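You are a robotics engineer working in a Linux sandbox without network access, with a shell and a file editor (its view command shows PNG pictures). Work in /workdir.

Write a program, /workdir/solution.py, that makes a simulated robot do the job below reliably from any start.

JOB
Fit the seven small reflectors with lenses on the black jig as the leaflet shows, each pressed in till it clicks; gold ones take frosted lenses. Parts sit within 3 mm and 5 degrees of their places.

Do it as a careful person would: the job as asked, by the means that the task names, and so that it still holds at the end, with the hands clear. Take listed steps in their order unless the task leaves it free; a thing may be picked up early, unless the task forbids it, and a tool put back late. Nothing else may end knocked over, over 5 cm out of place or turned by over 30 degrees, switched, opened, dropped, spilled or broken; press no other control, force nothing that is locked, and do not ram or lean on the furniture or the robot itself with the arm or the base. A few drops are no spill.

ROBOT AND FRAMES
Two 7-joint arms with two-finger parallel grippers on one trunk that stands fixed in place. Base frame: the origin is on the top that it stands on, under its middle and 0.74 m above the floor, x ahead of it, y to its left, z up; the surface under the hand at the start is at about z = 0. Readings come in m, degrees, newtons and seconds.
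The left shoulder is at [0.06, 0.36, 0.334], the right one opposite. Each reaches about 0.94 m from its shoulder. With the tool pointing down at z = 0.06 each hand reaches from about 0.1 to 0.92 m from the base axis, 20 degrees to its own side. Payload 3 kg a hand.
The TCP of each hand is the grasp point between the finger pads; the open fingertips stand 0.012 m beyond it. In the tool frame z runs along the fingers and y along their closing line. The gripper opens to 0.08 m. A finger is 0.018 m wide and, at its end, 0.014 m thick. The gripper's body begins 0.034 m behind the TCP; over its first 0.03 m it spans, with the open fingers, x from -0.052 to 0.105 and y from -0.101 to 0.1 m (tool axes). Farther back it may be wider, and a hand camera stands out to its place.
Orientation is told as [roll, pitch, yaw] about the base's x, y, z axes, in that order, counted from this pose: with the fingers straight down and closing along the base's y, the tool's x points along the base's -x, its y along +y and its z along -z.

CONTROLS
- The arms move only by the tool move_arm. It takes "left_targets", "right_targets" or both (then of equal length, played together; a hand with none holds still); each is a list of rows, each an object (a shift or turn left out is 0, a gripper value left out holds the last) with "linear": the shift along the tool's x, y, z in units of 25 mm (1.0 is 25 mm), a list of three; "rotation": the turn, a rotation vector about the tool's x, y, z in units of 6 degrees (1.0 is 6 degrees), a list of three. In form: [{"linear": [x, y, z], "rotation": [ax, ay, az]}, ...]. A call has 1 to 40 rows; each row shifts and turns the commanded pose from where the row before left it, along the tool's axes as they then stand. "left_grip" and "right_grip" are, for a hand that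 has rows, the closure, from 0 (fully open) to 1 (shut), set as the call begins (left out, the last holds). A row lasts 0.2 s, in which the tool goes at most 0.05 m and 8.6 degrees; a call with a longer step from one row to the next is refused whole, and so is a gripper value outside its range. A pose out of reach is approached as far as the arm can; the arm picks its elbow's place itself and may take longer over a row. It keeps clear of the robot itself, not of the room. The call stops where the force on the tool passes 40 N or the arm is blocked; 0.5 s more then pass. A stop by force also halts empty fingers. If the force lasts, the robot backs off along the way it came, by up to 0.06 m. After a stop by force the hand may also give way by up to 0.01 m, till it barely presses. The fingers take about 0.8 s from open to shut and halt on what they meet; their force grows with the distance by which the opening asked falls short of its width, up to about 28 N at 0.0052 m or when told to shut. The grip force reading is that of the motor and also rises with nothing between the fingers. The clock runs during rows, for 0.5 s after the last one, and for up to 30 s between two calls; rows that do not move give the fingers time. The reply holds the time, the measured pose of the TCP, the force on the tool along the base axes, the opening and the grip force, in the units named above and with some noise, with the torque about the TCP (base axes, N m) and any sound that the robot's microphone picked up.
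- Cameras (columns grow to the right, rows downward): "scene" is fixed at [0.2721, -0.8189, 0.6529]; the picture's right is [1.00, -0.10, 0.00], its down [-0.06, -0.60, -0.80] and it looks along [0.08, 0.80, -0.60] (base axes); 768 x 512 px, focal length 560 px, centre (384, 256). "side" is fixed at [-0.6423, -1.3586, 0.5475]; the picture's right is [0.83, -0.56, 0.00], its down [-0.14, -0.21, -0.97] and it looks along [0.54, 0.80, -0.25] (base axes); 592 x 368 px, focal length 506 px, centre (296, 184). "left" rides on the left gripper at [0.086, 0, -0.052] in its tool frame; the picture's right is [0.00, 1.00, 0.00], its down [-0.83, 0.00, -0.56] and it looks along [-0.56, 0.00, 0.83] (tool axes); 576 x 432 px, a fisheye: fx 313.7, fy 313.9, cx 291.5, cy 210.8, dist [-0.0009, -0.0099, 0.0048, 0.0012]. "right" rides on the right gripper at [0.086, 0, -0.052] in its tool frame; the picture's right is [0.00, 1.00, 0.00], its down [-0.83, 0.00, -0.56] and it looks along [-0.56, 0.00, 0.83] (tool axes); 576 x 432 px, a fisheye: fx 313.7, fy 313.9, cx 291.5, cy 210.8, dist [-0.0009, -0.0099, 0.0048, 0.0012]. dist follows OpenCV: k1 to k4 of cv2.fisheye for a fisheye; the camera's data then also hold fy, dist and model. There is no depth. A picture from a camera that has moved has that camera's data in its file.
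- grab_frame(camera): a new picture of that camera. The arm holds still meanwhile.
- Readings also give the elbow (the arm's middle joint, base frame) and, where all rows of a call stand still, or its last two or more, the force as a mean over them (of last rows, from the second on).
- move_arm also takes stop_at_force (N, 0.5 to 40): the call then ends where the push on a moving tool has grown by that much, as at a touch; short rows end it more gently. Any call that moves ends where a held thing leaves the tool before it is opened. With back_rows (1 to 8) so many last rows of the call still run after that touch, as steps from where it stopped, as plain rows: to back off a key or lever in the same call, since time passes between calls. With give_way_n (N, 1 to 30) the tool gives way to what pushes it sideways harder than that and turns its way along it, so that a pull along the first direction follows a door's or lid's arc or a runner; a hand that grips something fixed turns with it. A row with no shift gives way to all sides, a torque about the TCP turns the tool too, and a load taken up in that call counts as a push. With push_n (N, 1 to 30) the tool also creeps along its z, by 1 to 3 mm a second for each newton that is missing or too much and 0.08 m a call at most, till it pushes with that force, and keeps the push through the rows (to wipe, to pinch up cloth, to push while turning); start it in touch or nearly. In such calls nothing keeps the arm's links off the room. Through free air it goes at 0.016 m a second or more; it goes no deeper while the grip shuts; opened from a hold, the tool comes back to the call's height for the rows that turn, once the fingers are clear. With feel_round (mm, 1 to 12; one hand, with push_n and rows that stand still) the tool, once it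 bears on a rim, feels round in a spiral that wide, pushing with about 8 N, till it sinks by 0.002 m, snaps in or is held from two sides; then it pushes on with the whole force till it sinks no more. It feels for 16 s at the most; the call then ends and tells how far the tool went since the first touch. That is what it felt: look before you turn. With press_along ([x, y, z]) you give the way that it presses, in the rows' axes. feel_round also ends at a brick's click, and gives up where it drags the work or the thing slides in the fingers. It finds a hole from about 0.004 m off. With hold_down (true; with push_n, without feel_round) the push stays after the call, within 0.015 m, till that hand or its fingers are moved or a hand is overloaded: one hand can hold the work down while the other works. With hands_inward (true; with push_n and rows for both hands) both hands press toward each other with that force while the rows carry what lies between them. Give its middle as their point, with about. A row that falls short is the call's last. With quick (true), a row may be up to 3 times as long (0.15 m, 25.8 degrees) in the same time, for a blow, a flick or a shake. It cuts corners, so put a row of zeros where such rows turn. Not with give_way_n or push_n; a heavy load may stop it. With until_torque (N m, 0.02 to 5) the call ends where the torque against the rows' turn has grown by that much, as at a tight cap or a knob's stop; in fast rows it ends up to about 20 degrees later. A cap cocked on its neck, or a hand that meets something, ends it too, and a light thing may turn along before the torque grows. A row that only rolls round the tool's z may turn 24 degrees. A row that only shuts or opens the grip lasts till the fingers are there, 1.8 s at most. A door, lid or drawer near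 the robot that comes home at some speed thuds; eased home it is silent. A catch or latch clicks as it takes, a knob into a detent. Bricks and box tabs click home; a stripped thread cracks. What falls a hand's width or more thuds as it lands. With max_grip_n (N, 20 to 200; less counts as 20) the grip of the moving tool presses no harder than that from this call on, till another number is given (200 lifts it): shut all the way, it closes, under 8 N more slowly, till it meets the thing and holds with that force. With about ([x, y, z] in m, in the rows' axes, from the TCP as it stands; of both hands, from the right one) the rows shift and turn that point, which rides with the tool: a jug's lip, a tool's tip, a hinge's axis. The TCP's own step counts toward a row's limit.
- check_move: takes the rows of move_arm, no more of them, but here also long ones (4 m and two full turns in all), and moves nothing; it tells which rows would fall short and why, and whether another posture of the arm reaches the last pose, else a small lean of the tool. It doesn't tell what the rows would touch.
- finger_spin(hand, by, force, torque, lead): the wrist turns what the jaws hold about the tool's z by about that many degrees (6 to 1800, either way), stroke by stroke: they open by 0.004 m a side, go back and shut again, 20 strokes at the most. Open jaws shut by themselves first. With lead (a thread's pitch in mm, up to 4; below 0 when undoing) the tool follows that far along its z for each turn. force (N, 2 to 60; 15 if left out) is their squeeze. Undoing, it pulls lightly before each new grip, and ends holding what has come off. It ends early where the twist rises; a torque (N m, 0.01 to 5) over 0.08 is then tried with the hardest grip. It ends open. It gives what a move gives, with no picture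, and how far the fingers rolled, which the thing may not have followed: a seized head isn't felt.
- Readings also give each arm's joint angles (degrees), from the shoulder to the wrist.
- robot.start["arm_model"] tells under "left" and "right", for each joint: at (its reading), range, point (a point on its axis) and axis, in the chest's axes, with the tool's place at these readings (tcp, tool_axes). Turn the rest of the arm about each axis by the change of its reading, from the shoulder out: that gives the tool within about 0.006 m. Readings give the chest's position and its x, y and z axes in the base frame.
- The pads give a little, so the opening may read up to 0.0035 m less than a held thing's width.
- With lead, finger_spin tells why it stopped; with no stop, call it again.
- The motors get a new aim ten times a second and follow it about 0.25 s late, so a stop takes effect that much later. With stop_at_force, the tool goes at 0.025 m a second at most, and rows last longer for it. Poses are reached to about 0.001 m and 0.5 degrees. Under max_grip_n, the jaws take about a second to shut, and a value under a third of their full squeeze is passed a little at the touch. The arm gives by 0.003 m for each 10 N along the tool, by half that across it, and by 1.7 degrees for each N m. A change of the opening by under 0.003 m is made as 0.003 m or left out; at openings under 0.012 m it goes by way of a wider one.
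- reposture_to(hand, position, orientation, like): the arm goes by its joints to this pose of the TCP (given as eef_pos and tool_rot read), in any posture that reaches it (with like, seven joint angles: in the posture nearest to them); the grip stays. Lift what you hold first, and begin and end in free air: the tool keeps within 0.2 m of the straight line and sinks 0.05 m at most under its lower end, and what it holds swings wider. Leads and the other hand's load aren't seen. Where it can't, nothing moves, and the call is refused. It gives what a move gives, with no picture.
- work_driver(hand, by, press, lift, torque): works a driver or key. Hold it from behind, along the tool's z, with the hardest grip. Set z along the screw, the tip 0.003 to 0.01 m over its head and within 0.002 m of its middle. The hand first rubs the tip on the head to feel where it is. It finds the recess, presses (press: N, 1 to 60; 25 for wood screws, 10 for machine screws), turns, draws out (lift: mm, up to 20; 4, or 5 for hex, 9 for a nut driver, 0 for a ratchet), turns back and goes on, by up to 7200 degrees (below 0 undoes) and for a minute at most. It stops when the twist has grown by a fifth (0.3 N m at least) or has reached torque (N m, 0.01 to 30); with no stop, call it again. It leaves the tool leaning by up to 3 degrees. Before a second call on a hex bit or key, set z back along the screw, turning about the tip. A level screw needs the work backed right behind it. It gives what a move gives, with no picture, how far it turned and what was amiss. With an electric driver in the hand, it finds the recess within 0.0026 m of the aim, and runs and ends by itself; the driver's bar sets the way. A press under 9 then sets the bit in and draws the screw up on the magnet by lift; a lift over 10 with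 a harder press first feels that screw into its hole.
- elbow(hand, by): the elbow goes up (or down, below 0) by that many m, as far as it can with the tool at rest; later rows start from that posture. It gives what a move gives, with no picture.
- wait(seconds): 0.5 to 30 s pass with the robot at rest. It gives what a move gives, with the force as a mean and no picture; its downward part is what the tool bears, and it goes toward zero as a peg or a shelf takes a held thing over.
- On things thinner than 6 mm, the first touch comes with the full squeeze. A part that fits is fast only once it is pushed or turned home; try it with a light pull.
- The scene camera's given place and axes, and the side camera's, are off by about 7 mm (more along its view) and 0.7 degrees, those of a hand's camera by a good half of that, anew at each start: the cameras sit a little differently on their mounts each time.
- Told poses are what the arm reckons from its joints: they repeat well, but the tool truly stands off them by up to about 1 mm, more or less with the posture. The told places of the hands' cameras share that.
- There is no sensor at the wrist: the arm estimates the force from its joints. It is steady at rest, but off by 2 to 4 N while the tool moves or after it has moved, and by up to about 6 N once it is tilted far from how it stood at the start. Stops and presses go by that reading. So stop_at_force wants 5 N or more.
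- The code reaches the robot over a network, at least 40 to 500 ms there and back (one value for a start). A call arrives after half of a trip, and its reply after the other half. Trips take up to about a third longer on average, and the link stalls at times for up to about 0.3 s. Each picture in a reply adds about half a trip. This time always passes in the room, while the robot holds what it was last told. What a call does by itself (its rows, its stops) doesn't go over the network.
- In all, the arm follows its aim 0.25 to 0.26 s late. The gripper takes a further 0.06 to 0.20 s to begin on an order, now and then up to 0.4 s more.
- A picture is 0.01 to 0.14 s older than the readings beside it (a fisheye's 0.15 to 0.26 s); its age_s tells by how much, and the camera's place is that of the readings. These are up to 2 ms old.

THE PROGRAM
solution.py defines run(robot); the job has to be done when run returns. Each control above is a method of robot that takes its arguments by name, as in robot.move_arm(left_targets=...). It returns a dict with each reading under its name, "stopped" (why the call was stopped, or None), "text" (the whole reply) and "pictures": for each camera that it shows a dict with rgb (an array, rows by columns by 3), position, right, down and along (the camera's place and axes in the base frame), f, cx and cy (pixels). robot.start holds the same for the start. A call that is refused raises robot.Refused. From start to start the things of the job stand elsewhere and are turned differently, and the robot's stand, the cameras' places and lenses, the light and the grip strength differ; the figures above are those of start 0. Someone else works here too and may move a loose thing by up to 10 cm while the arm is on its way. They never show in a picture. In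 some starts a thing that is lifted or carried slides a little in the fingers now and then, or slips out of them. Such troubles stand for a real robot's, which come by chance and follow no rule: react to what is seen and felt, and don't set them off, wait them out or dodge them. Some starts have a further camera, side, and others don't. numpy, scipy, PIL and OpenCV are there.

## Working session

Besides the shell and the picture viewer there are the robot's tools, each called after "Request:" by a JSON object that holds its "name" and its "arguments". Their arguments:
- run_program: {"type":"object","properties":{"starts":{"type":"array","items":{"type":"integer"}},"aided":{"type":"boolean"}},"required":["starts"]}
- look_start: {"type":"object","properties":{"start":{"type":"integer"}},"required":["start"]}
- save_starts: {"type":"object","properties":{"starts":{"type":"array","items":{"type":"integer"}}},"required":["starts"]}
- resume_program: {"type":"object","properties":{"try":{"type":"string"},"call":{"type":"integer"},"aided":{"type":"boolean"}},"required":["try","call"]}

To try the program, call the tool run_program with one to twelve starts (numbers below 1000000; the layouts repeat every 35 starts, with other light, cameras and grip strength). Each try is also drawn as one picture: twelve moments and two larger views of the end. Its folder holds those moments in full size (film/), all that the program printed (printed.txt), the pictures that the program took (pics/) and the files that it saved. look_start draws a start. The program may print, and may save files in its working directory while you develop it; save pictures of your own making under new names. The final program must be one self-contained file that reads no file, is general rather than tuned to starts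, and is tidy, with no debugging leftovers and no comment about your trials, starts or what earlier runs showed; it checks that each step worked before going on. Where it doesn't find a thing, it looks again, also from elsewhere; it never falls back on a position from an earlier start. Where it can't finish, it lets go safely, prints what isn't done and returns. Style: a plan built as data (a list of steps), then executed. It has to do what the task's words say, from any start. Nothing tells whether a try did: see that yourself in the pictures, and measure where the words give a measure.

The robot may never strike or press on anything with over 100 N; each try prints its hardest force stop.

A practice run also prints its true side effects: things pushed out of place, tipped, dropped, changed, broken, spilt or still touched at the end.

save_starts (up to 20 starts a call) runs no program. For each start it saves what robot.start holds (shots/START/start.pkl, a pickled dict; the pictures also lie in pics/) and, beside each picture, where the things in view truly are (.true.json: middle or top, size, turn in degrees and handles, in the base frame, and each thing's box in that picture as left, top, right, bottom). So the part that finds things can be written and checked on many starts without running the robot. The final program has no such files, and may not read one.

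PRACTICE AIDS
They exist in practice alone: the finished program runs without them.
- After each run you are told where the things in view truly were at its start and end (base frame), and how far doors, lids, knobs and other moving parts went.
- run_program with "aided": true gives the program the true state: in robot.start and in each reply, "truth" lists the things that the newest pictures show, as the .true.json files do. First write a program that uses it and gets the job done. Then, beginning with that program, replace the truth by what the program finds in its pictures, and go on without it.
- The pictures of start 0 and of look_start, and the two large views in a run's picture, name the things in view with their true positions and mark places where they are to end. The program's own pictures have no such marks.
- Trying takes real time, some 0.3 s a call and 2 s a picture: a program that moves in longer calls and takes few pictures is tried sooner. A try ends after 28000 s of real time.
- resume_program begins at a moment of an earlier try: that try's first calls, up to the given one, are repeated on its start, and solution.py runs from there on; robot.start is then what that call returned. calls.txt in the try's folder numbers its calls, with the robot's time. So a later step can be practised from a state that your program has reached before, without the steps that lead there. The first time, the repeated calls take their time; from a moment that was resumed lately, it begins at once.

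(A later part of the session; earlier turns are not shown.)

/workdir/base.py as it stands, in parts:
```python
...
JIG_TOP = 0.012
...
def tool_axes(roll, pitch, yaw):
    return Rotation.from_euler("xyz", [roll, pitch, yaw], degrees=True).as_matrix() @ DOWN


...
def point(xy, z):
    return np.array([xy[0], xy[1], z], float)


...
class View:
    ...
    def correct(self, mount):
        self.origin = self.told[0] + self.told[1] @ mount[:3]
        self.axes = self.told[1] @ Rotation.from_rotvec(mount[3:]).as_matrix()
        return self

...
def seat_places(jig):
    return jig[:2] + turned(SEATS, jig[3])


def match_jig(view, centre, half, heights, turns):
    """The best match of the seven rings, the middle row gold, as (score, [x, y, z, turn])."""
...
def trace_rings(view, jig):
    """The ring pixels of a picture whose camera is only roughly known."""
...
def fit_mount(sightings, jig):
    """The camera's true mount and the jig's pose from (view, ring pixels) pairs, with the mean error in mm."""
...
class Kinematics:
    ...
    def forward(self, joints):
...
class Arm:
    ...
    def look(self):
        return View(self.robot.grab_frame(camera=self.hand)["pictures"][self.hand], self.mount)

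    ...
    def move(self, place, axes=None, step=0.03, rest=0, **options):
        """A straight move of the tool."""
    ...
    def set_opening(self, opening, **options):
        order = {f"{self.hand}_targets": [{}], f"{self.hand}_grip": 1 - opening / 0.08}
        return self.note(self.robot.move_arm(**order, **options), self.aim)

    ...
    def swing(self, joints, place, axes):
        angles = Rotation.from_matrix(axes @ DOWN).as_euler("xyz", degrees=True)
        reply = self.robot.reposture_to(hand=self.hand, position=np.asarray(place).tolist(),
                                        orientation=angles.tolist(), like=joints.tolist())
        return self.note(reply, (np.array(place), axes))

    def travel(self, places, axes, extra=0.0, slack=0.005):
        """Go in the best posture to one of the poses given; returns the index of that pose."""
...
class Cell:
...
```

```bash
cd /workdir && ls -la && cat base.py
```

```text
total 92
drwxr-xr-x  7 agent agent  4096 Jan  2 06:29 .
drwxr-xr-x 22 root  root   4096 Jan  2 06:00 ..
-rw-r--r--  1 agent agent 19332 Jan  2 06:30 base.py
-rw-r--r--  1 agent agent  1116 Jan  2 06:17 cam.py
-rw-r--r--  1 agent agent   700 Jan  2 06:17 fk.py
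-rw-r--r--  1 agent agent  2389 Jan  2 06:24 kin.py
-rw-r--r--  1 agent agent  1604 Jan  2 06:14 lib0.py
-rw-r--r--  1 agent agent   483 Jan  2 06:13 mont.py
drwxr-xr-x  2 agent agent  4096 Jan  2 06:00 pics
drwxr-xr-x  7 agent agent  4096 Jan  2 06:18 runs
drwxr-xr-x 37 agent agent  4096 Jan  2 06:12 shots
-rw-r--r--  1 agent agent  2810 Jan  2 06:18 solution.py
drwxr-xr-x  3 agent agent  4096 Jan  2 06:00 start0
-rw-r--r--  1 agent agent  1689 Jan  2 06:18 t1.py
-rw-r--r--  1 agent agent  4107 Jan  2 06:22 t2.py
-rw-r--r--  1 agent agent  1313 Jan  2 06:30 t3.py
-rw-r--r--  1 agent agent  1027 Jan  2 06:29 t4.py
drwxr-xr-x  2 agent agent  4096 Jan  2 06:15 v
import cv2
import numpy as np
from scipy.ndimage import gaussian_filter1d, map_coordinates
from scipy.optimize import least_squares
from scipy.spatial.transform import Rotation

# The jig: seat centres in its own frame, printed ring radius, height of its top (m).
SEATS = np.array([[0, .08], [0, 0], [0, -.08], [.07, .04], [.07, -.04], [-.07, .04], [-.07, -.04]])
RING_RADIUS = 0.027
JIG_TOP = 0.012
FINGERTIP = 0.012
DOWN = np.diag([-1.0, 1.0, -1.0])
SIDE = {"left": 1, "right": -1}


class Trouble(Exception):
    """A step did not work out."""


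def tool_axes(roll, pitch, yaw):
    return Rotation.from_euler("xyz", [roll, pitch, yaw], degrees=True).as_matrix() @ DOWN


def turned(points, angle):
    c, s = np.cos(angle), np.sin(angle)
    return np.asarray(points) @ np.array([[c, s], [-s, c]])


def point(xy, z):
    return np.array([xy[0], xy[1], z], float)


# ---------------------------------------------------------------- cameras

class View:
    """A picture with its camera; mount corrects the told place (shift, turn) in the camera's axes."""

    def __init__(self, picture, mount=np.zeros(6)):
        self.picture = picture
        self.rgb = np.asarray(picture["rgb"], np.float32)
        told = Rotation.from_matrix(np.array([picture[k] for k in ("right", "down", "along")]).T)
        self.told = np.array(picture["position"], float), told.as_matrix()
        self.focal = np.array([picture["f"], picture.get("fy", picture["f"])])
        self.centre = np.array([picture["cx"], picture["cy"]])
        self.dist = picture["dist"] if picture.get("model") == "fisheye" else None
        self.correct(mount)

    def correct(self, mount):
        self.origin = self.told[0] + self.told[1] @ mount[:3]
        self.axes = self.told[1] @ Rotation.from_rotvec(mount[3:]).as_matrix()
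        return self

    def stretch(self, angle):
        return 1 + sum(k * angle ** (2 * i + 2) for i, k in enumerate(self.dist))

    def project(self, points):
        q = (points - self.origin) @ self.axes
        if self.dist is None:
            scale = 1 / np.maximum(q[..., 2], 1e-3)
        else:
            off_axis = np.hypot(q[..., 0], q[..., 1]) + 1e-12
            angle = np.minimum(np.arctan2(off_axis, q[..., 2]), 1.4)
            scale = angle * self.stretch(angle) / off_axis
        return q[..., :2] * scale[..., None] * self.focal + self.centre

    def rays(self, pixels):
        q = (pixels - self.centre) / self.focal
        seen = np.hypot(q[..., 0], q[..., 1]) + 1e-12
        angle = np.arctan(seen) if self.dist is None else seen
        for _ in range(0 if self.dist is None else 5):
            angle = seen / self.stretch(angle)
        rays = np.concatenate([q * (np.sin(angle) / seen)[..., None], np.cos(angle)[..., None]], -1)
        return rays @ self.axes.T

    def on_plane(self, pixels, z):
        rays = self.rays(pixels)
        return self.origin[:2] + rays[..., :2] * ((z - self.origin[2]) / rays[..., 2:])

    def shows(self, pixels):
        return ((pixels > 2) & (pixels < np.array(self.rgb.shape[1::-1]) - 3)).all(-1)

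    def sample(self, image, pixels):
        return map_coordinates(image, [pixels[..., 1], pixels[..., 0]], order=1, mode="nearest")

    def from_above(self, centre, half, z, step):
        """The picture redrawn on the plane at height z: grid of places, colours, and where it is seen."""
        half = np.broadcast_to(half, 2)
        axes = [c + step * np.arange(-round(h / step), round(h / step) + 1) for c, h in zip(centre, half)]
        grid = np.stack(np.meshgrid(*axes, indexing="ij"), -1)
        pixels = self.project(np.dstack([grid, np.full(grid.shape[:2], z)])).astype(np.float32)
        colours = cv2.remap(self.rgb, pixels, None, cv2.INTER_LINEAR, borderMode=cv2.BORDER_REPLICATE)
        return grid, colours, self.shows(pixels)


def ring_kernel(radius, width=1.0):
    n = int(radius + 3 * width) + 1
    kernel = np.exp(-0.5 * ((np.hypot(*np.mgrid[-n:n + 1, -n:n + 1]) - radius) / width) ** 2)
    return (kernel / kernel.sum()).astype(np.float32)


def blur(image, sigma):
    return cv2.GaussianBlur(image, (0, 0), sigma)


# ---------------------------------------------------------------- the jig

def seat_places(jig):
    return jig[:2] + turned(SEATS, jig[3])


def match_jig(view, centre, half, heights, turns):
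    """The best match of the seven rings, the middle row gold, as (score, [x, y, z, turn])."""
    best = (0.0, None)
    for z in heights:
        grid, colours, seen = view.from_above(centre, np.add(half, 0.11), z, 0.001)
        red, blue = np.log(colours[..., 0] + 15), np.log(colours[..., 2] + 15)
        maps = []
        for shade in (red - blue, blue):
            ridge = np.clip(blur(shade, 0.8) - blur(shade, 3), -0.15, 0.15) * seen
            rings = cv2.filter2D(ridge, -1, ring_kernel(RING_RADIUS * 1000))
            maps.append(blur(cv2.dilate(rings, np.ones((3, 3))), 1))
        rows, cols = np.array(seen.shape) - 220
        for turn in turns:
            offsets = 110 + np.round(turned(SEATS, turn) * 1000).astype(int)
            score = sum(maps[k >= 3][i:i + rows, j:j + cols] for k, (i, j) in enumerate(offsets))
            i, j = np.unravel_index(score.argmax(), score.shape)
            if score[i, j] > best[0]:
                best = (score[i, j], np.array([*grid[i + 110, j + 110], z, turn]))
    return best


def ring_points(view, jig, reach):
    """Rows of (seat, column, row): pixels on the printed rings, searched within reach of where they are expected."""
    angles = jig[3] + np.radians([a for a in range(0, 360, 4) if abs(a % 90 - 45) > 19])
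    radii = RING_RADIUS + np.arange(-reach - 0.002, reach + 0.002, 0.0001)
    spokes = np.stack([np.outer(np.cos(angles), radii), np.outer(np.sin(angles), radii)], -1)
    found = []
    for seat, place in enumerate(seat_places(jig)):
        pixels = view.project(np.dstack([place + spokes, np.full(spokes.shape[:2], jig[2])]))
        profile = gaussian_filter1d(view.sample(view.rgb[..., 0], pixels), 5, axis=1)
        for spoke, line in zip(pixels, profile):
            i = 20 + line[20:-20].argmax()
            if view.shows(spoke).all() and 20 < i < len(line) - 21 and line[i] > 1.2 * max(line[i - 20], line[i + 20]):
                found.append((seat, *spoke[i]))
    return np.array(found).reshape(-1, 3)


def ring_errors(view, jig, points):
    """How far each of these pixels lies off its ring, in mm."""
    offsets = view.on_plane(points[:, 1:], jig[2]) - seat_places(jig)[points[:, 0].astype(int)]
    return 1000 * (np.linalg.norm(offsets, axis=1) - RING_RADIUS)


def trace_rings(view, jig):
    """The ring pixels of a picture whose camera is only roughly known."""
    _, guess = match_jig(view, jig[:2], 0.025, JIG_TOP + np.arange(-0.021, 0.022, 0.003), [jig[3]])
    if guess is None:
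        return np.empty((0, 3))
    own, mount = View(view.picture), np.r_[(view.origin - view.told[0]) @ view.told[1], np.zeros(3)]
    mount[3:] = Rotation.from_matrix(view.told[1].T @ view.axes).as_rotvec()
    for reach in (0.004, 0.002, 0.0015):
        points = ring_points(own.correct(mount), guess, reach)
        mount = least_squares(lambda m: np.r_[ring_errors(own.correct(m), guess, points), 10 * m], mount,
                              loss="soft_l1", f_scale=0.2, x_scale=0.001).x
    return points[abs(ring_errors(own.correct(mount), guess, points)) < 0.4]


def fit_mount(sightings, jig):
    """The camera's true mount and the jig's pose from (view, ring pixels) pairs, with the mean error in mm."""
    def errors(x):
        rings = [ring_errors(view.correct(x[:6]), x[6:], points) for view, points in sightings]
        return np.concatenate(rings + [x[:3] / 0.01, x[3:6] / 0.01, [(x[8] - JIG_TOP) / 0.001]])
    fit = least_squares(errors, np.r_[np.zeros(6), jig], x_scale=0.001)
    return fit.x[:6], fit.x[6:], np.sqrt(np.mean(fit.fun[:-7] ** 2))


# ---------------------------------------------------------------- the arms

class Kinematics:
    """Joint angles (degrees, one posture a row) to and from poses, and a rough body of spheres."""

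    def __init__(self, model, chest):
        self.at, self.range = np.array(model["at"]), np.array(model["range"])
        self.axis = np.array(model["axis"]) / np.linalg.norm(model["axis"], axis=1)[:, None]
        self.point, self.tcp = np.array(model["point"]) + chest, np.array(model["tcp"]) + chest
        self.tool = Rotation.from_matrix(np.array(model["tool_axes"]).T).as_matrix()

    def forward(self, joints):
        turn, shift, points, axes = np.tile(np.eye(3), (len(joints), 1, 1)), 0.0, [], []
        for k in range(7):
            points.append(turn @ self.point[k] + shift)
            axes.append(turn @ self.axis[k])
            step = Rotation.from_rotvec(np.outer(joints[:, k] - self.at[k], self.axis[k]), degrees=True)
            turn = turn @ step.as_matrix()
            shift = points[-1] - turn @ self.point[k]
        return turn @ self.tcp + shift, turn @ self.tool, np.stack(points, 1), np.stack(axes, 1)

    def solve(self, place, axes, seeds):
        """The postures next to the seeds that reach the pose, and which of them do. The last joint runs free."""
        joints = np.array(seeds, float)
        for _ in range(30):
            tcp, tool, points, hinges = self.forward(joints)
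            error = np.c_[place - tcp, 0.3 * Rotation.from_matrix(axes @ tool.transpose(0, 2, 1)).as_rotvec()]
            rates = np.concatenate([np.cross(hinges, tcp[:, None] - points), 0.3 * hinges], 2)
            push = np.linalg.solve(rates.transpose(0, 2, 1) @ rates + 1e-4 * np.eye(6), error[..., None])
            step = np.degrees(rates @ push)[..., 0]
            joints += step / np.maximum(1, abs(step).max(1) / 25)[:, None]
            joints[:, :6] = np.clip(joints[:, :6], *self.range[:6].T)
        return joints, np.linalg.norm(error, axis=1) < 3e-4

    def spheres(self, joints):
        """Centres and radii of the arm's body: six that stay at the shoulder, four up to the elbow, then the rest."""
        tcp, tool, points, hinges = self.forward(joints)
        shoulder, elbow, wrist = points[:, 0], points[:, 3], points[:, 4]
        forearm = hinges[:, 4] * np.sign(np.sum(hinges[:, 4] * (wrist - elbow), 1))[:, None]
        body = [(shoulder - [0, 0, drop], radius) for drop, radius in ((.3, .078), (.23, .068), (.16, .06), (.08, .06))]
        body += [(shoulder + d * hinges[:, 1], .06) for d in (-.06, .06)]
        body += [(shoulder + share * (points[:, 2] - shoulder), .06) for share in (.4, .75)]
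        body += [(elbow + d * hinges[:, 3], .06) for d in (-.06, .06)]
        body += [(wrist - d * forearm, .06) for d in (.3, .21, .1)]
        body += [(wrist + d * hinges[:, 5], .05) for d in (-.05, .07)]
        body += [(tcp + tool @ np.array(local), radius) for *local, radius in (
            (0, 0, -.25, .047), (0, 0, -.19, .047), (0, 0, -.13, .047), (0, 0, -.07, .045), (0, .07, -.065, .035),
            (0, -.07, -.065, .035), (.086, 0, -.055, .025), (0, .04, -.01, .02), (0, -.04, -.01, .02))]
        return np.stack([centre for centre, _ in body], 1), np.array([radius for _, radius in body])


def gap(centres, radii, other_centres, other_radii):
    """The least gap between two sets of spheres, for each posture."""
    distance = np.linalg.norm(centres[:, :, None] - other_centres[..., None, :, :], axis=-1)
    return (distance - radii[:, None] - other_radii).min((1, 2))


POLE = np.array([[0.04, 0, 0.07], [0, 0, 0.04]] + [[0.015 - 0.19 * z, 0, z] for z in np.arange(0.1, 0.85, 0.05)])
POLE_RADII = np.array([0.045, 0.055] + [0.03] * (len(POLE) - 2))
SEEDS = np.random.default_rng(0).uniform([-20, 5, -100, 90, -60, 0, -90], [140, 70, 60, 170, 160, 80, 30], (1500, 7))


class Arm:
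    def __init__(self, cell, hand):
        self.cell, self.robot, self.hand, self.side = cell, cell.robot, hand, SIDE[hand]
        start = cell.robot.start
        self.kinematics = Kinematics(start["arm_model"][hand], np.array(start["chest position"]))
        self.mount = np.zeros(6)
        self.elbow_limit = 0.38
        self.aim = self.place, self.axes

    def read(self, name):
        return np.array(self.cell.reading[f"{self.hand}_{name}"], float)

    @property
    def place(self):
        return self.read("eef_pos")

    @property
    def axes(self):
        return tool_axes(*self.read("tool_rot"))

    @property
    def joints(self):
        return self.read("joint angles")

    def look(self):
        return View(self.robot.grab_frame(camera=self.hand)["pictures"][self.hand], self.mount)

    def note(self, reply, aim):
        self.cell.reading = reply
        self.aim = (self.place, self.axes) if reply["stopped"] else aim
        return reply

    def move(self, place, axes=None, step=0.03, rest=0, **options):
        """A straight move of the tool."""
        (start, now), axes = self.aim, self.aim[1] if axes is None else axes
        turn = Rotation.from_matrix(now.T @ axes).as_rotvec(degrees=True)
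        count = int(min(max(np.linalg.norm(place - start) / step, np.linalg.norm(turn) / 8), 35)) + 1
        rows = []
        for _ in range(count):
            rows.append({"linear": (now.T @ (place - start) / count / 0.025).tolist(),
                         "rotation": (turn / count / 6).tolist()})
            now = now @ Rotation.from_rotvec(turn / count, degrees=True).as_matrix()
        reply = self.robot.move_arm(**{f"{self.hand}_targets": rows + [{}] * rest}, **options)
        return self.note(reply, (np.array(place), axes))

    def set_opening(self, opening, **options):
        order = {f"{self.hand}_targets": [{}], f"{self.hand}_grip": 1 - opening / 0.08}
        return self.note(self.robot.move_arm(**order, **options), self.aim)

    def clearance(self, joints):
        """The least gap to the pole, the other arm and the arm's own foot and shoulder."""
        centres, radii = self.kinematics.spheres(joints)
        other = next(arm for arm in self.cell.arms.values() if arm is not self)
        theirs, their_radii = other.kinematics.spheres(other.joints[None])
        return np.minimum(gap(centres[:, 6:], radii[6:], np.r_[POLE, theirs[0]], np.r_[POLE_RADII, their_radii]),
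                          gap(centres[:, 12:], radii[12:], centres[:, :6], radii[:6]))

    def margin(self, joints):
        low, high = self.kinematics.range.T
        return np.minimum(joints - low, high - joints)

    def strain(self, joints):
        """How poor each posture is; infinite where it cannot be used. Elbows stay inboard, off the walls."""
        margin, clearance = self.margin(joints), self.clearance(joints)
        elbow = self.side * self.kinematics.forward(joints)[2][:, 3, 1]
        cost = 4 * (np.maximum(0, 1 - margin / [30, 20, 30, 14, 30, 25, 30]) ** 2).sum(1)
        cost += 6 * np.maximum(0, 1 - clearance / 0.05) ** 2 + ((elbow - 0.24) / 0.18) ** 2
        return np.where((margin.min(1) > 1) & (clearance > 0) & (elbow < self.elbow_limit), cost, np.inf)

    def postures(self, places, axes, extra=0.0):
        """(posture, index) pairs, best first, for the pose of each index; places holds stages to pass in turn."""
        index = np.arange(len(SEEDS)) % len(axes)
        joints, strain, first = SEEDS, 0.0, None
        for stage in places:
            joints, reached = self.kinematics.solve(np.broadcast_to(stage, (len(axes), 3))[index], axes[index], joints)
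            if first is None:
                low = self.kinematics.range[6].mean() - 180
                joints[:, 6] = (joints[:, 6] - low) % 360 + low
                reached &= joints[:, 1] > 0
                first, strain = joints, np.zeros(len(joints))
            joints, first, index, strain = joints[reached], first[reached], index[reached], strain[reached]
            if len(joints):
                strain = np.maximum(strain, self.strain(joints))
            else:
                return []
        strain += np.broadcast_to(extra, len(axes))[index]
        return [(first[i], index[i], strain[i]) for i in np.argsort(strain) if np.isfinite(strain[i])]

    def way(self, goal, slack):
        """The fewest postures that lead to the goal posture with the tool level between its two ends, or None."""
        shares = np.linspace(0, 1, 25)[:, None]
        blend = self.joints + shares * (goal - self.joints)
        tcp, tools, points, _ = self.kinematics.forward(blend)
        spoke = (tcp - points[:, 0]) @ [1, 1j, 0]
        angles = Rotation.from_matrix(tools @ DOWN).as_euler("xyz", degrees=True)
        ends = np.c_[abs(spoke), np.angle(spoke), tcp[:, 2], angles[:, :2]][[0, -1]]
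        radius, bearing, height, roll, pitch = (ends[0] + shares * (ends[1] - ends[0])).T
        places = np.c_[points[0, 0, :2] + radius[:, None] * np.c_[np.cos(bearing), np.sin(bearing)], height]
        axes = Rotation.from_euler("xyz", np.c_[roll, pitch, angles[:, 2]], degrees=True).as_matrix() @ DOWN
        path, reached = self.kinematics.solve(places, axes, blend)
        stops = [0]
        while stops[-1] < 24:
            i = stops[-1]
            for j in range(24, i, -1):
                leg = np.linspace(path[i], path[j], j - i + 1)
                stray = self.kinematics.forward(leg)[0] - places[i:j + 1]
                if (reached[j] and abs(stray[:, :2]).max() < 4 * slack and stray[:, 2].min() > -slack
                        and stray[:, 2].max() < 3 * slack and self.usable(leg)):
                    stops.append(j)
                    break
            else:
                return None
        return [(path[j], places[j], axes[j]) for j in stops[1:]]

    def usable(self, leg):
        elbow = self.side * self.kinematics.forward(leg)[2][:, 3, 1]
        clearance = self.clearance(leg)
        return (elbow.max() <= max(self.elbow_limit, elbow[0]) + 0.005 and self.margin(leg[1:]).min() > 0.5
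                and clearance.min() >= min(0, clearance[0]))

    def swing(self, joints, place, axes):
        angles = Rotation.from_matrix(axes @ DOWN).as_euler("xyz", degrees=True)
        reply = self.robot.reposture_to(hand=self.hand, position=np.asarray(place).tolist(),
                                        orientation=angles.tolist(), like=joints.tolist())
        return self.note(reply, (np.array(place), axes))

    def travel(self, places, axes, extra=0.0, slack=0.005):
        """Go in the best posture to one of the poses given; returns the index of that pose."""
        options = self.postures(places, axes, extra)
        options.sort(key=lambda option: option[2] + np.linalg.norm(option[0] - self.joints) / 150)
        for joints, index, _ in options[:40]:
            way = self.way(joints, slack)
            if way is None:
                continue
            way[-1] = joints, np.broadcast_to(places[0], (len(axes), 3))[index], axes[index]
            try:
                for leg in way:
                    if self.swing(*leg)["stopped"]:
                        raise Trouble(self.cell.reading["stopped"])
            except self.robot.Refused:
                continue
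            return index
        raise Trouble(f"the {self.hand} arm finds no way to {np.round(places[0], 3)}")


class Cell:
    def __init__(self, robot):
        self.robot, self.reading = robot, robot.start
        self.arms = {}
        for hand in SIDE:
            self.arms[hand] = Arm(self, hand)
```

```bash
cd /workdir && cat lib0.py && cat solution.py | tail -70 && cat t2.py && cat t3.py && cat cam.py mont.py; nproc; free -g
```

```text
import numpy as np, cv2, time, pickle
from scipy.spatial.transform import Rotation as Rot
R0=np.diag([-1.,1.,-1.])
def rpy(r,p,y): return Rot.from_euler('xyz',[r,p,y],degrees=True).as_matrix()@R0
def pose(s,h): return np.array(s[h+'_eef_pos'],float), rpy(*s[h+'_tool_rot'])
def rows_to(p0,Ra,p1,Rb,step=0.04,astep=8.0,n=None):
    rv=Rot.from_matrix(Ra.T@Rb).as_rotvec()
    if n is None: n=max(1,int(np.ceil(np.linalg.norm(p1-p0)/step)),int(np.ceil(np.degrees(np.linalg.norm(rv))/astep)))
    rows=[];R=Ra
    for i in range(n):
        rows.append({'linear':list(map(float,R.T@(p1-p0)/n/0.025)),'rotation':list(map(float,np.degrees(rv)/n/6))})
        R=R@Rot.from_rotvec(rv/n).as_matrix()
    return rows
class B:
    def __init__(s,robot): s.r=robot; s.s=robot.start; s.n=0
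    def show(s,h,tag=''):
        x=s.s
        print(tag,'t',x['clock'],x[h+'_eef_pos'],x[h+'_tool_rot'],'F',x[h+'_contact_force'],'T',x[h+'_wrist_torque'],'op',x[h+'_opening'],x[h+'_grip_force'],'stop',x['stopped'],'J',x[h+'_joint angles'],list(x.get('pictures',{})),{k:v for k,v in x.items() if not k.startswith(('left_','right_','chest')) and k not in('clock','text','pictures','stopped','truth','arm_model') and 'allow' not in k})
    def go(s,h,p,R,grip=None,step=0.04,still=0,**kw):
        p0,Ra=pose(s.s,h)
        rows=rows_to(p0,Ra,np.array(p,float),R,step)+[{}]*still
        a={h+'_targets':rows}
        if grip is not None:a[h+'_grip']=grip
        s.s=s.r.move_arm(**a,**kw); s.show(h,'go %s'%np.round(p,4))
        return s.s
    def grab(s,c):
        s.g=s.r.grab_frame(camera=c); return s.g['pictures'][c]
import numpy as np, cv2, time, pickle
from scipy.spatial.transform import Rotation as Rot
R0=np.diag([-1.,1.,-1.])
def rpy(r,p,y): return Rot.from_euler('xyz',[r,p,y],degrees=True).as_matrix()@R0
def pose(s,h): return np.array(s[h+'_eef_pos'],float), rpy(*s[h+'_tool_rot'])
def rows_to(p0,Ra,p1,Rb,step=0.04,astep=8.0,n=None):
    rv=Rot.from_matrix(Ra.T@Rb).as_rotvec()
    if n is None: n=max(1,int(np.ceil(np.linalg.norm(p1-p0)/step)),int(np.ceil(np.degrees(np.linalg.norm(rv))/astep)))
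    rows=[];R=Ra
    for i in range(n):
        rows.append({'linear':list(map(float,R.T@(p1-p0)/n/0.025)),'rotation':list(map(float,np.degrees(rv)/n/6))})
        R=R@Rot.from_rotvec(rv/n).as_matrix()
    return rows
class B:
    def __init__(s,robot): s.r=robot; s.s=robot.start; s.n=0
    def show(s,h,tag=''):
        x=s.s
        print(tag,'t',x['clock'],x[h+'_eef_pos'],x[h+'_tool_rot'],'F',x[h+'_contact_force'],'T',x[h+'_wrist_torque'],'op',x[h+'_opening'],x[h+'_grip_force'],'stop',x['stopped'],'J',x[h+'_joint angles'],list(x.get('pictures',{})),{k:v for k,v in x.items() if not k.startswith(('left_','right_','chest')) and k not in('clock','text','pictures','stopped','truth','arm_model') and 'allow' not in k})
    def go(s,h,p,R,grip=None,step=0.04,still=0,**kw):
        p0,Ra=pose(s.s,h)
        rows=rows_to(p0,Ra,np.array(p,float),R,step)+[{}]*still
        a={h+'_targets':rows}
        if grip is not None:a[h+'_grip']=grip
        s.s=s.r.move_arm(**a,**kw); s.show(h,'go %s'%np.round(p,4))
        return s.s
    def grab(s,c):
        s.g=s.r.grab_frame(camera=c); return s.g['pictures'][c]
def run(robot):
    b=B(robot)
    T=robot.start['truth']
    L=np.array([t['centre'] for t in T if 'lens' in t['name'] and 'leaf' not in t['name']]);R=np.array([t['centre'] for t in T if 'refl' in t['name']])
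    jy=(L[:,1].mean()+R[:,1].mean())/2; jx=0.355
    for h,sg in (('left',1),('right',-1)):
        p,Q=pose(b.s,h); b.go(h,[p[0],p[1],0.34],Q)
        b.go(h,[0.42,0.42*sg,0.32],rpy(0,0,0))
    for h,sg in (('left',1),('right',-1)):
        b.go(h,[0.42,0.30*sg,0.30],rpy(0,25,0),still=1);b.grab(h)
        for p,r in (((jx+0.03,jy,0.13),(0,20,0)),((jx,jy+0.02*sg,0.12),(0,0,75*sg)),((jx,jy-0.02*sg,0.12),(0,0,-75*sg)),((jx+0.02,jy,0.06),(0,0,0))):
            b.go(h,p,rpy(*r),still=1);b.grab(h)
        for i in range(3):
            b.s=robot.move_arm(**{h+'_targets':[{}]});b.show(h,'still')
        for d in (0.0003,0.0003,0.0003,-0.001):
            b.s=robot.move_arm(**{h+'_targets':[{'linear':[d/0.025,0,0]}]});b.show(h,'small')
        b.s=robot.wait(seconds=1);b.show(h,'wait')
        print(robot.check_move(**{h+'_targets':[{'linear':[0,0,-4]},{'linear':[10,12*sg,0]},{'linear':[0,0,5]}]}))
        b.go(h,[jx+0.02,jy,0.2],rpy(0,0,0))
        b.go(h,[0.42,0.42*sg,0.32],rpy(0,0,0))
from cam import *
import glob,sys,time
from scipy.optimize import least_squares
from scipy.ndimage import map_coordinates,gaussian_filter1d
def rays(d,uv):
    x=(uv[...,0]-d['cx'])/d['f'];y=(uv[...,1]-d['cy'])/d['fy'];td=np.hypot(x,y)+1e-12;th=td.copy();k=d['dist']
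    for _ in range(6):
        t2=th*th;th=td/(1+t2*(k[0]+t2*(k[1]+t2*(k[2]+t2*k[3]))))
    return np.stack([np.sin(th)*x/td,np.sin(th)*y/td,np.cos(th)],-1)
def cam(d,corr):
    R=axes(d);t=np.array(d['position'],float)
    return t+R@corr[:3],R@Rot.from_rotvec(corr[3:6]).as_matrix()
def seats(j,pitch=0.080):
    row=0.07 if pitch==0.080 else pitch
    q=np.array([[0,0],[0,.08],[0,-.08],[row,.04],[row,-.04],[-row,.04],[-row,-.04]]);c,s=np.cos(j[3]),np.sin(j[3])
    return q@np.array([[c,s],[-s,c]])+j[:2]
def coarse(d,c,half,lim=None):
    return max((coarse1(d,c,half,z,0.001,lim) for z in np.arange(-0.005,0.03,0.003)),key=lambda r:r[0])[1]
def coarse1(d,c,half,z=0.012,res=0.001,lim=None):
    g=np.arange(-half,half,res);X,Y=np.meshgrid(c[0]+g,c[1]+g,indexing='ij')
    uv=project(d,np.stack([X,Y,np.full_like(X,z)],-1)).astype(np.float32)
    im=cv2.remap(d['rgb'],uv[...,0],uv[...,1],cv2.INTER_LINEAR,borderMode=cv2.BORDER_REPLICATE).astype(np.float32)
    G=np.log(im[...,0]+15)
    r=np.clip(cv2.GaussianBlur(G,(0,0),0.8)-cv2.GaussianBlur(G,(0,0),3),-0.15,0.15)
    yy,xx=np.mgrid[-32:33,-32:33];k=np.exp(-(np.hypot(xx,yy)-27.0)**2/2).astype(np.float32);k/=k.sum()
    s=cv2.filter2D(r,-1,k);s=cv2.GaussianBlur(cv2.dilate(s,np.ones((3,3))),(0,0),1);P=np.pad(s,90);t=0
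    for dx,dy in np.round(seats(np.zeros(4))/res).astype(int): t=t+P[90+dx:90+dx+s.shape[0],90+dy:90+dy+s.shape[1]]
    if lim: t[np.hypot(X-c[0],Y-c[1])>lim*res]=-9
    i=np.unravel_index(t.argmax(),t.shape);return t[i],np.array([X[i],Y[i],z,0])
def extract(d,corr,j,w):
    a=np.radians([x for x in np.arange(0,360,4) if abs(x%90-45)>19])+j[3]
    rr=np.arange(-w-0.002,w+0.002,0.0001);G=d['rgb'][...,0].astype(np.float32);out=[]
    for k,c in enumerate(seats(j)):
        P=np.stack([c[0]+np.outer(np.cos(a),0.027+rr),c[1]+np.outer(np.sin(a),0.027+rr),np.full((len(a),len(rr)),j[2])],-1)
        uv=project(d,P,corr);ok=((uv>2)&(uv<[573,429])).all((1,2))
        pr=map_coordinates(G,[uv[...,1],uv[...,0]],order=1)
        s=gaussian_filter1d(pr,5,axis=1)
        rid=s[:,20:-20]-np.maximum(s[:,:-40],s[:,40:])
        i=s[:,20:-20].argmax(1);n=np.arange(len(a));ok&=(rid[n,i]>15)&(i>0)&(i<rid.shape[1]-1)
        out+=[(k,*uv[m,i[m]+20]) for m in n[ok]]
    return np.array(out)
def resid(d,corr,j,pts,pitch=0.080,rad=0.027):
    t,R=cam(d,corr);v=rays(d,pts[:,1:])@R.T;s=(j[2]-t[2])/v[:,2];p=t[:2]+v[:,:2]*s[:,None]
    return (np.linalg.norm(p-seats(j,pitch)[pts[:,0].astype(int)],axis=1)-rad)*1000
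for run in sys.argv[1:]:
  for h in ('left','right'):
    D=[load(n[:-5]) for n in sorted(glob.glob(f'{run}/pics/0*_{h}.json')) if '/000' not in n];PT=[];OWN=[]
    D=D[1:];j0=coarse(D[0],(0.35,0.05),0.3)
    for d in D:
        j=coarse(d,j0,0.14,lim=25);corr=np.zeros(6)
        for w in (0.004,0.002,0.0015):
            pts=extract(d,corr,j,w)
            r=least_squares(lambda c:np.r_[resid(d,c,j,pts),c*10],corr,loss='soft_l1',f_scale=0.2,x_scale=0.001);corr=r.x
        e=resid(d,corr,j,pts);pts=pts[abs(e)<0.5];PT.append(pts);OWN.append((len(pts),e[abs(e)<0.5].std().round(3).item()))
    print(run,h,OWN)
    def f(x,free):
        o=[resid(d,x[:6]+free*x[12+6*i:18+6*i],x[6:10],p,x[10],x[11])/0.15 for i,(d,p) in enumerate(zip(D,PT))]
        return np.concatenate(o+[x[12:]/np.tile([.0003]*3+[.001]*3,len(D))])
    for free in (0,1):
        x=least_squares(f,np.r_[np.zeros(6),j0,0.07,0.027,np.zeros(6*len(D))],args=(free,),loss='linear',x_scale=0.001).x
        print('  corr',(x[:3]*1000).round(2),np.degrees(x[3:6]).round(2),'jig',(x[6:9]*1000).round(2),np.degrees(x[9]).round(2),'pitch,r',(x[10:12]*1000).round(2),'rms',(f(x,free).std()*.15).round(3))
    print('   ',[(np.linalg.norm(x[12+6*i:15+6*i])*1000).round(2).item() for i in range(len(D))],[np.degrees(np.linalg.norm(x[15+6*i:18+6*i])).round(2).item() for i in range(len(D))])
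from base import *
import pickle,json,time
np.set_printoptions(linewidth=200,suppress=True,precision=3)
class R: pass
PY=np.array([(p,y) for p in (0,10,20) for y in np.arange(-180,180,15.)])
AX=np.array([tool_axes(0,*a) for a in PY])
for s in (0,1,2,4,13,15,23,25,27,33,34):
    r=R();r.start=pickle.load(open(f'shots/{s}/start.pkl','rb'));c=Cell(r);c.reading=dict(c.reading)
    T=json.load(open(f'shots/{s}/pics/000_scene.true.json'))['things']
    for h,key,zh,zg in (('left','lens',0.06,0.0175),('right','refl',0.10,0.044)):
        o='right' if h=='left' else 'left'
        c.reading[o+'_joint angles']=[0,-35,0,120,0,95,0]
        out=[]
        c.arms[h].elbow_limit=0.6 if h=='right' else max(0.38,np.mean([t['centre'][1] for t in T if key in t['name'] and 'leaf' not in t['name']])+0.1)
        for t in T:
            if key in t['name'] and 'leaf' not in t['name']:
                t0=time.time();op=c.arms[h].postures([point(t['centre'],zh),point(t['centre'],zg)],AX,PY[:,0]/20)
                out.append((op[0][2],t['centre'],op[0][0].round(0),PY[op[0][1]],c.arms[h].clearance(op[0][0][None]),len(op),round(time.time()-t0,2)) if op else (99,t['centre'],0,[0,0]))
        out.sort(key=lambda x:-x[0])
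        print(s,h,np.array([x[0] for x in out]).round(1),[int(x[3][0]) for x in out],*out[0][1:])
import numpy as np, cv2, json
from scipy.spatial.transform import Rotation as Rot
def load(path):
    d=json.load(open(path+'.json')); d['rgb']=cv2.imread(path+'.png')[:,:,::-1].copy(); return d
def axes(d):
    M=np.array([d['right'],d['down'],d['along']],float).T
    u,_,vt=np.linalg.svd(M); return u@vt
def project(d,P,corr=None):
    R=axes(d); t=np.array(d['position'],float)
    if corr is not None:
        t=t+R@corr[:3]; R=R@Rot.from_rotvec(corr[3:6]).as_matrix()
    q=(P-t)@R
    if d.get('model')=='fisheye':
        r=np.hypot(q[...,0],q[...,1])+1e-12; th=np.arctan2(r,q[...,2]); k=d['dist']; t2=th*th
        s=th*(1+t2*(k[0]+t2*(k[1]+t2*(k[2]+t2*k[3]))))/r
        return np.stack([d['f']*s*q[...,0]+d['cx'],d['fy']*s*q[...,1]+d['cy']],-1)
    return np.stack([d['f']*q[...,0]/q[...,2]+d['cx'],d['f']*q[...,1]/q[...,2]+d['cy']],-1)
def rect(d,c,half,z,res,corr=None):
    g=np.arange(-half,half+1e-9,res)
    X,Y=np.meshgrid(c[0]-g,c[1]-g,indexing='ij')
    uv=project(d,np.stack([X,Y,np.full_like(X,z)],-1),corr).astype(np.float32)
    return cv2.remap(d['rgb'],uv[...,0],uv[...,1],cv2.INTER_CUBIC)
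import cv2,numpy as np,sys
def mont(ims,cols,sc=1.0):
    ims=[cv2.resize(i,None,fx=sc,fy=sc,interpolation=cv2.INTER_AREA if sc<1 else cv2.INTER_CUBIC) for i in ims]
    h=max(i.shape[0] for i in ims);w=max(i.shape[1] for i in ims)
    rows=(len(ims)+cols-1)//cols
    o=np.zeros((rows*h,cols*w,3),np.uint8)
    for k,i in enumerate(ims):
        if i.ndim==2:i=cv2.cvtColor(i,cv2.COLOR_GRAY2BGR)
        o[k//cols*h:k//cols*h+i.shape[0],k%cols*w:k%cols*w+i.shape[1]]=i
    return o
2
               total        used        free      shared  buff/cache   available
Mem:               3           0           3           0           0           3
Swap:              0           0           0
```

View /workdir/start0/pics/000_scene.png

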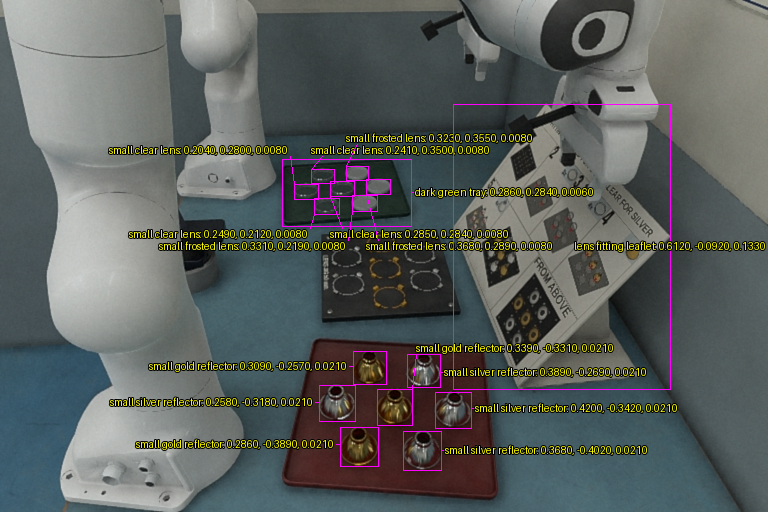

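```bash
cd /workdir && cat > dbg.py <<'EOF'

import time
np.set_printoptions(linewidth=200,suppress=True,precision=4)
def show(arm,tag):
    x=arm.cell.reading;h=arm.hand
    print(tag,'t',x['clock'],x[h+'_eef_pos'],x[h+'_tool_rot'],'F',x[h+'_contact_force'],'T',x[h+'_wrist_torque'],'op',x[h+'_opening'],x[h+'_grip_force'],'stop',x['stopped'],'J',x[h+'_joint angles'],{k:v for k,v in x.items() if not k.startswith(('left_','right_','chest')) and k not in('clock','text','pictures','stopped','truth','arm_model') and 'allow' not in k})
EOF
cat > test1.py <<'EOF'

def poses(pitches, yaws):
    py=np.array([(p,y) for p in pitches for y in yaws],float)
    return py,np.array([tool_axes(0,*a) for a in py])

def park(arm):
    j=np.array([[0,-35,0,120,0,95,0.]]);j[0,0]=0
    tcp,tool,_,_=arm.kinematics.forward(j)
    p=arm.place
    if p[2]<0.3: arm.move(point(p,0.3))
    arm.swing(j[0],tcp[0],tool[0]);show(arm,'park')

def run(robot):
    cell=Cell(robot);L,R=cell.arms['left'],cell.arms['right'];R.elbow_limit=0.6
    print(robot.Refused)
    T=robot.start['truth']
    for a in (L,R):
        a.move(point(a.place,0.36));show(a,'lift')
    for a in (L,R): park(a)
    jig=None
    for a in (R,L):
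        t=time.time()
        a.travel([np.array([0.42,0.30*a.side,0.30])],poses([25],[0])[1],slack=0.02);show(a,'survey')
        robot.wait(seconds=0.5)
        v=a.look()
        sc,j=match_jig(v,(0.34,0.06),(0.1,0.2),[0.002,0.012,0.022],np.radians([-3,0,3]));print('jig',sc,j,time.time()-t)
        j[2]=JIG_TOP
        S=[]
        for d,p,y in (((0.03,0,0.13),20,0),((0,0,0.12),0,-75),((0,0,0.12),0,75),((0.02,0,0.06),0,0)):
            a.travel([point(j,0)+d],poses([p],[y-10,y,y+10])[1],slack=0.02);show(a,'cal')
            robot.wait(seconds=0.5)
            u=a.look();pts=trace_rings(u,j);S.append((u,pts));print(len(pts))
        a.mount,a.jig,e=fit_mount(S,j);print('mount',a.mount,a.jig,e)
        S.append((v,trace_rings(v.correct(a.mount),a.jig)))
        a.mount,a.jig,e=fit_mount(S,a.jig);print('mount',len(S[-1][1]),a.mount,a.jig,e,time.time()-t)
        if a is R: park(a)
    a=L
    lens=[t for t in T if 'frosted' in t['name']]+[t for t in T if 'clear' in t['name']]
    seats=seat_places(a.jig)
    for k,pitch in ((0,0),(1,10),(3,20)):
        c=lens[k]['centre']
        py,ax=poses([pitch],np.arange(-180,180,15))
        i=a.travel([point(c,0.06),point(c,0.0175)],ax);show(a,'hover')
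        a.set_opening(0.068);show(a,'open');a.look()
        a.move(point(c,0.0175+0.012*np.sin(np.radians(pitch))),step=0.01,rest=2);show(a,'down');a.look()
        a.set_opening(0.0,max_grip_n=20);show(a,'shut');a.look()
        a.move(point(c,0.06),rest=2);show(a,'up');a.look()
        py,ax=poses([pitch],np.arange(-180,180,90)+np.degrees(a.jig[3]))
        s=seats[k]
        a.travel([point(s,0.06),point(s,0.03)],ax);show(a,'over')
        a.move(point(s,0.04),rest=2);show(a,'low');a.look()
        a.move(point(s,0.022),step=0.002,stop_at_force=8);show(a,'set');a.look()
        a.set_opening(0.066);show(a,'rel')
        a.move(point(s,0.06),rest=2);show(a,'up');a.look()
    robot.grab_frame(camera='scene')
EOF
cat base.py dbg.py test1.py > solution.py
```

```text
(no output)
```

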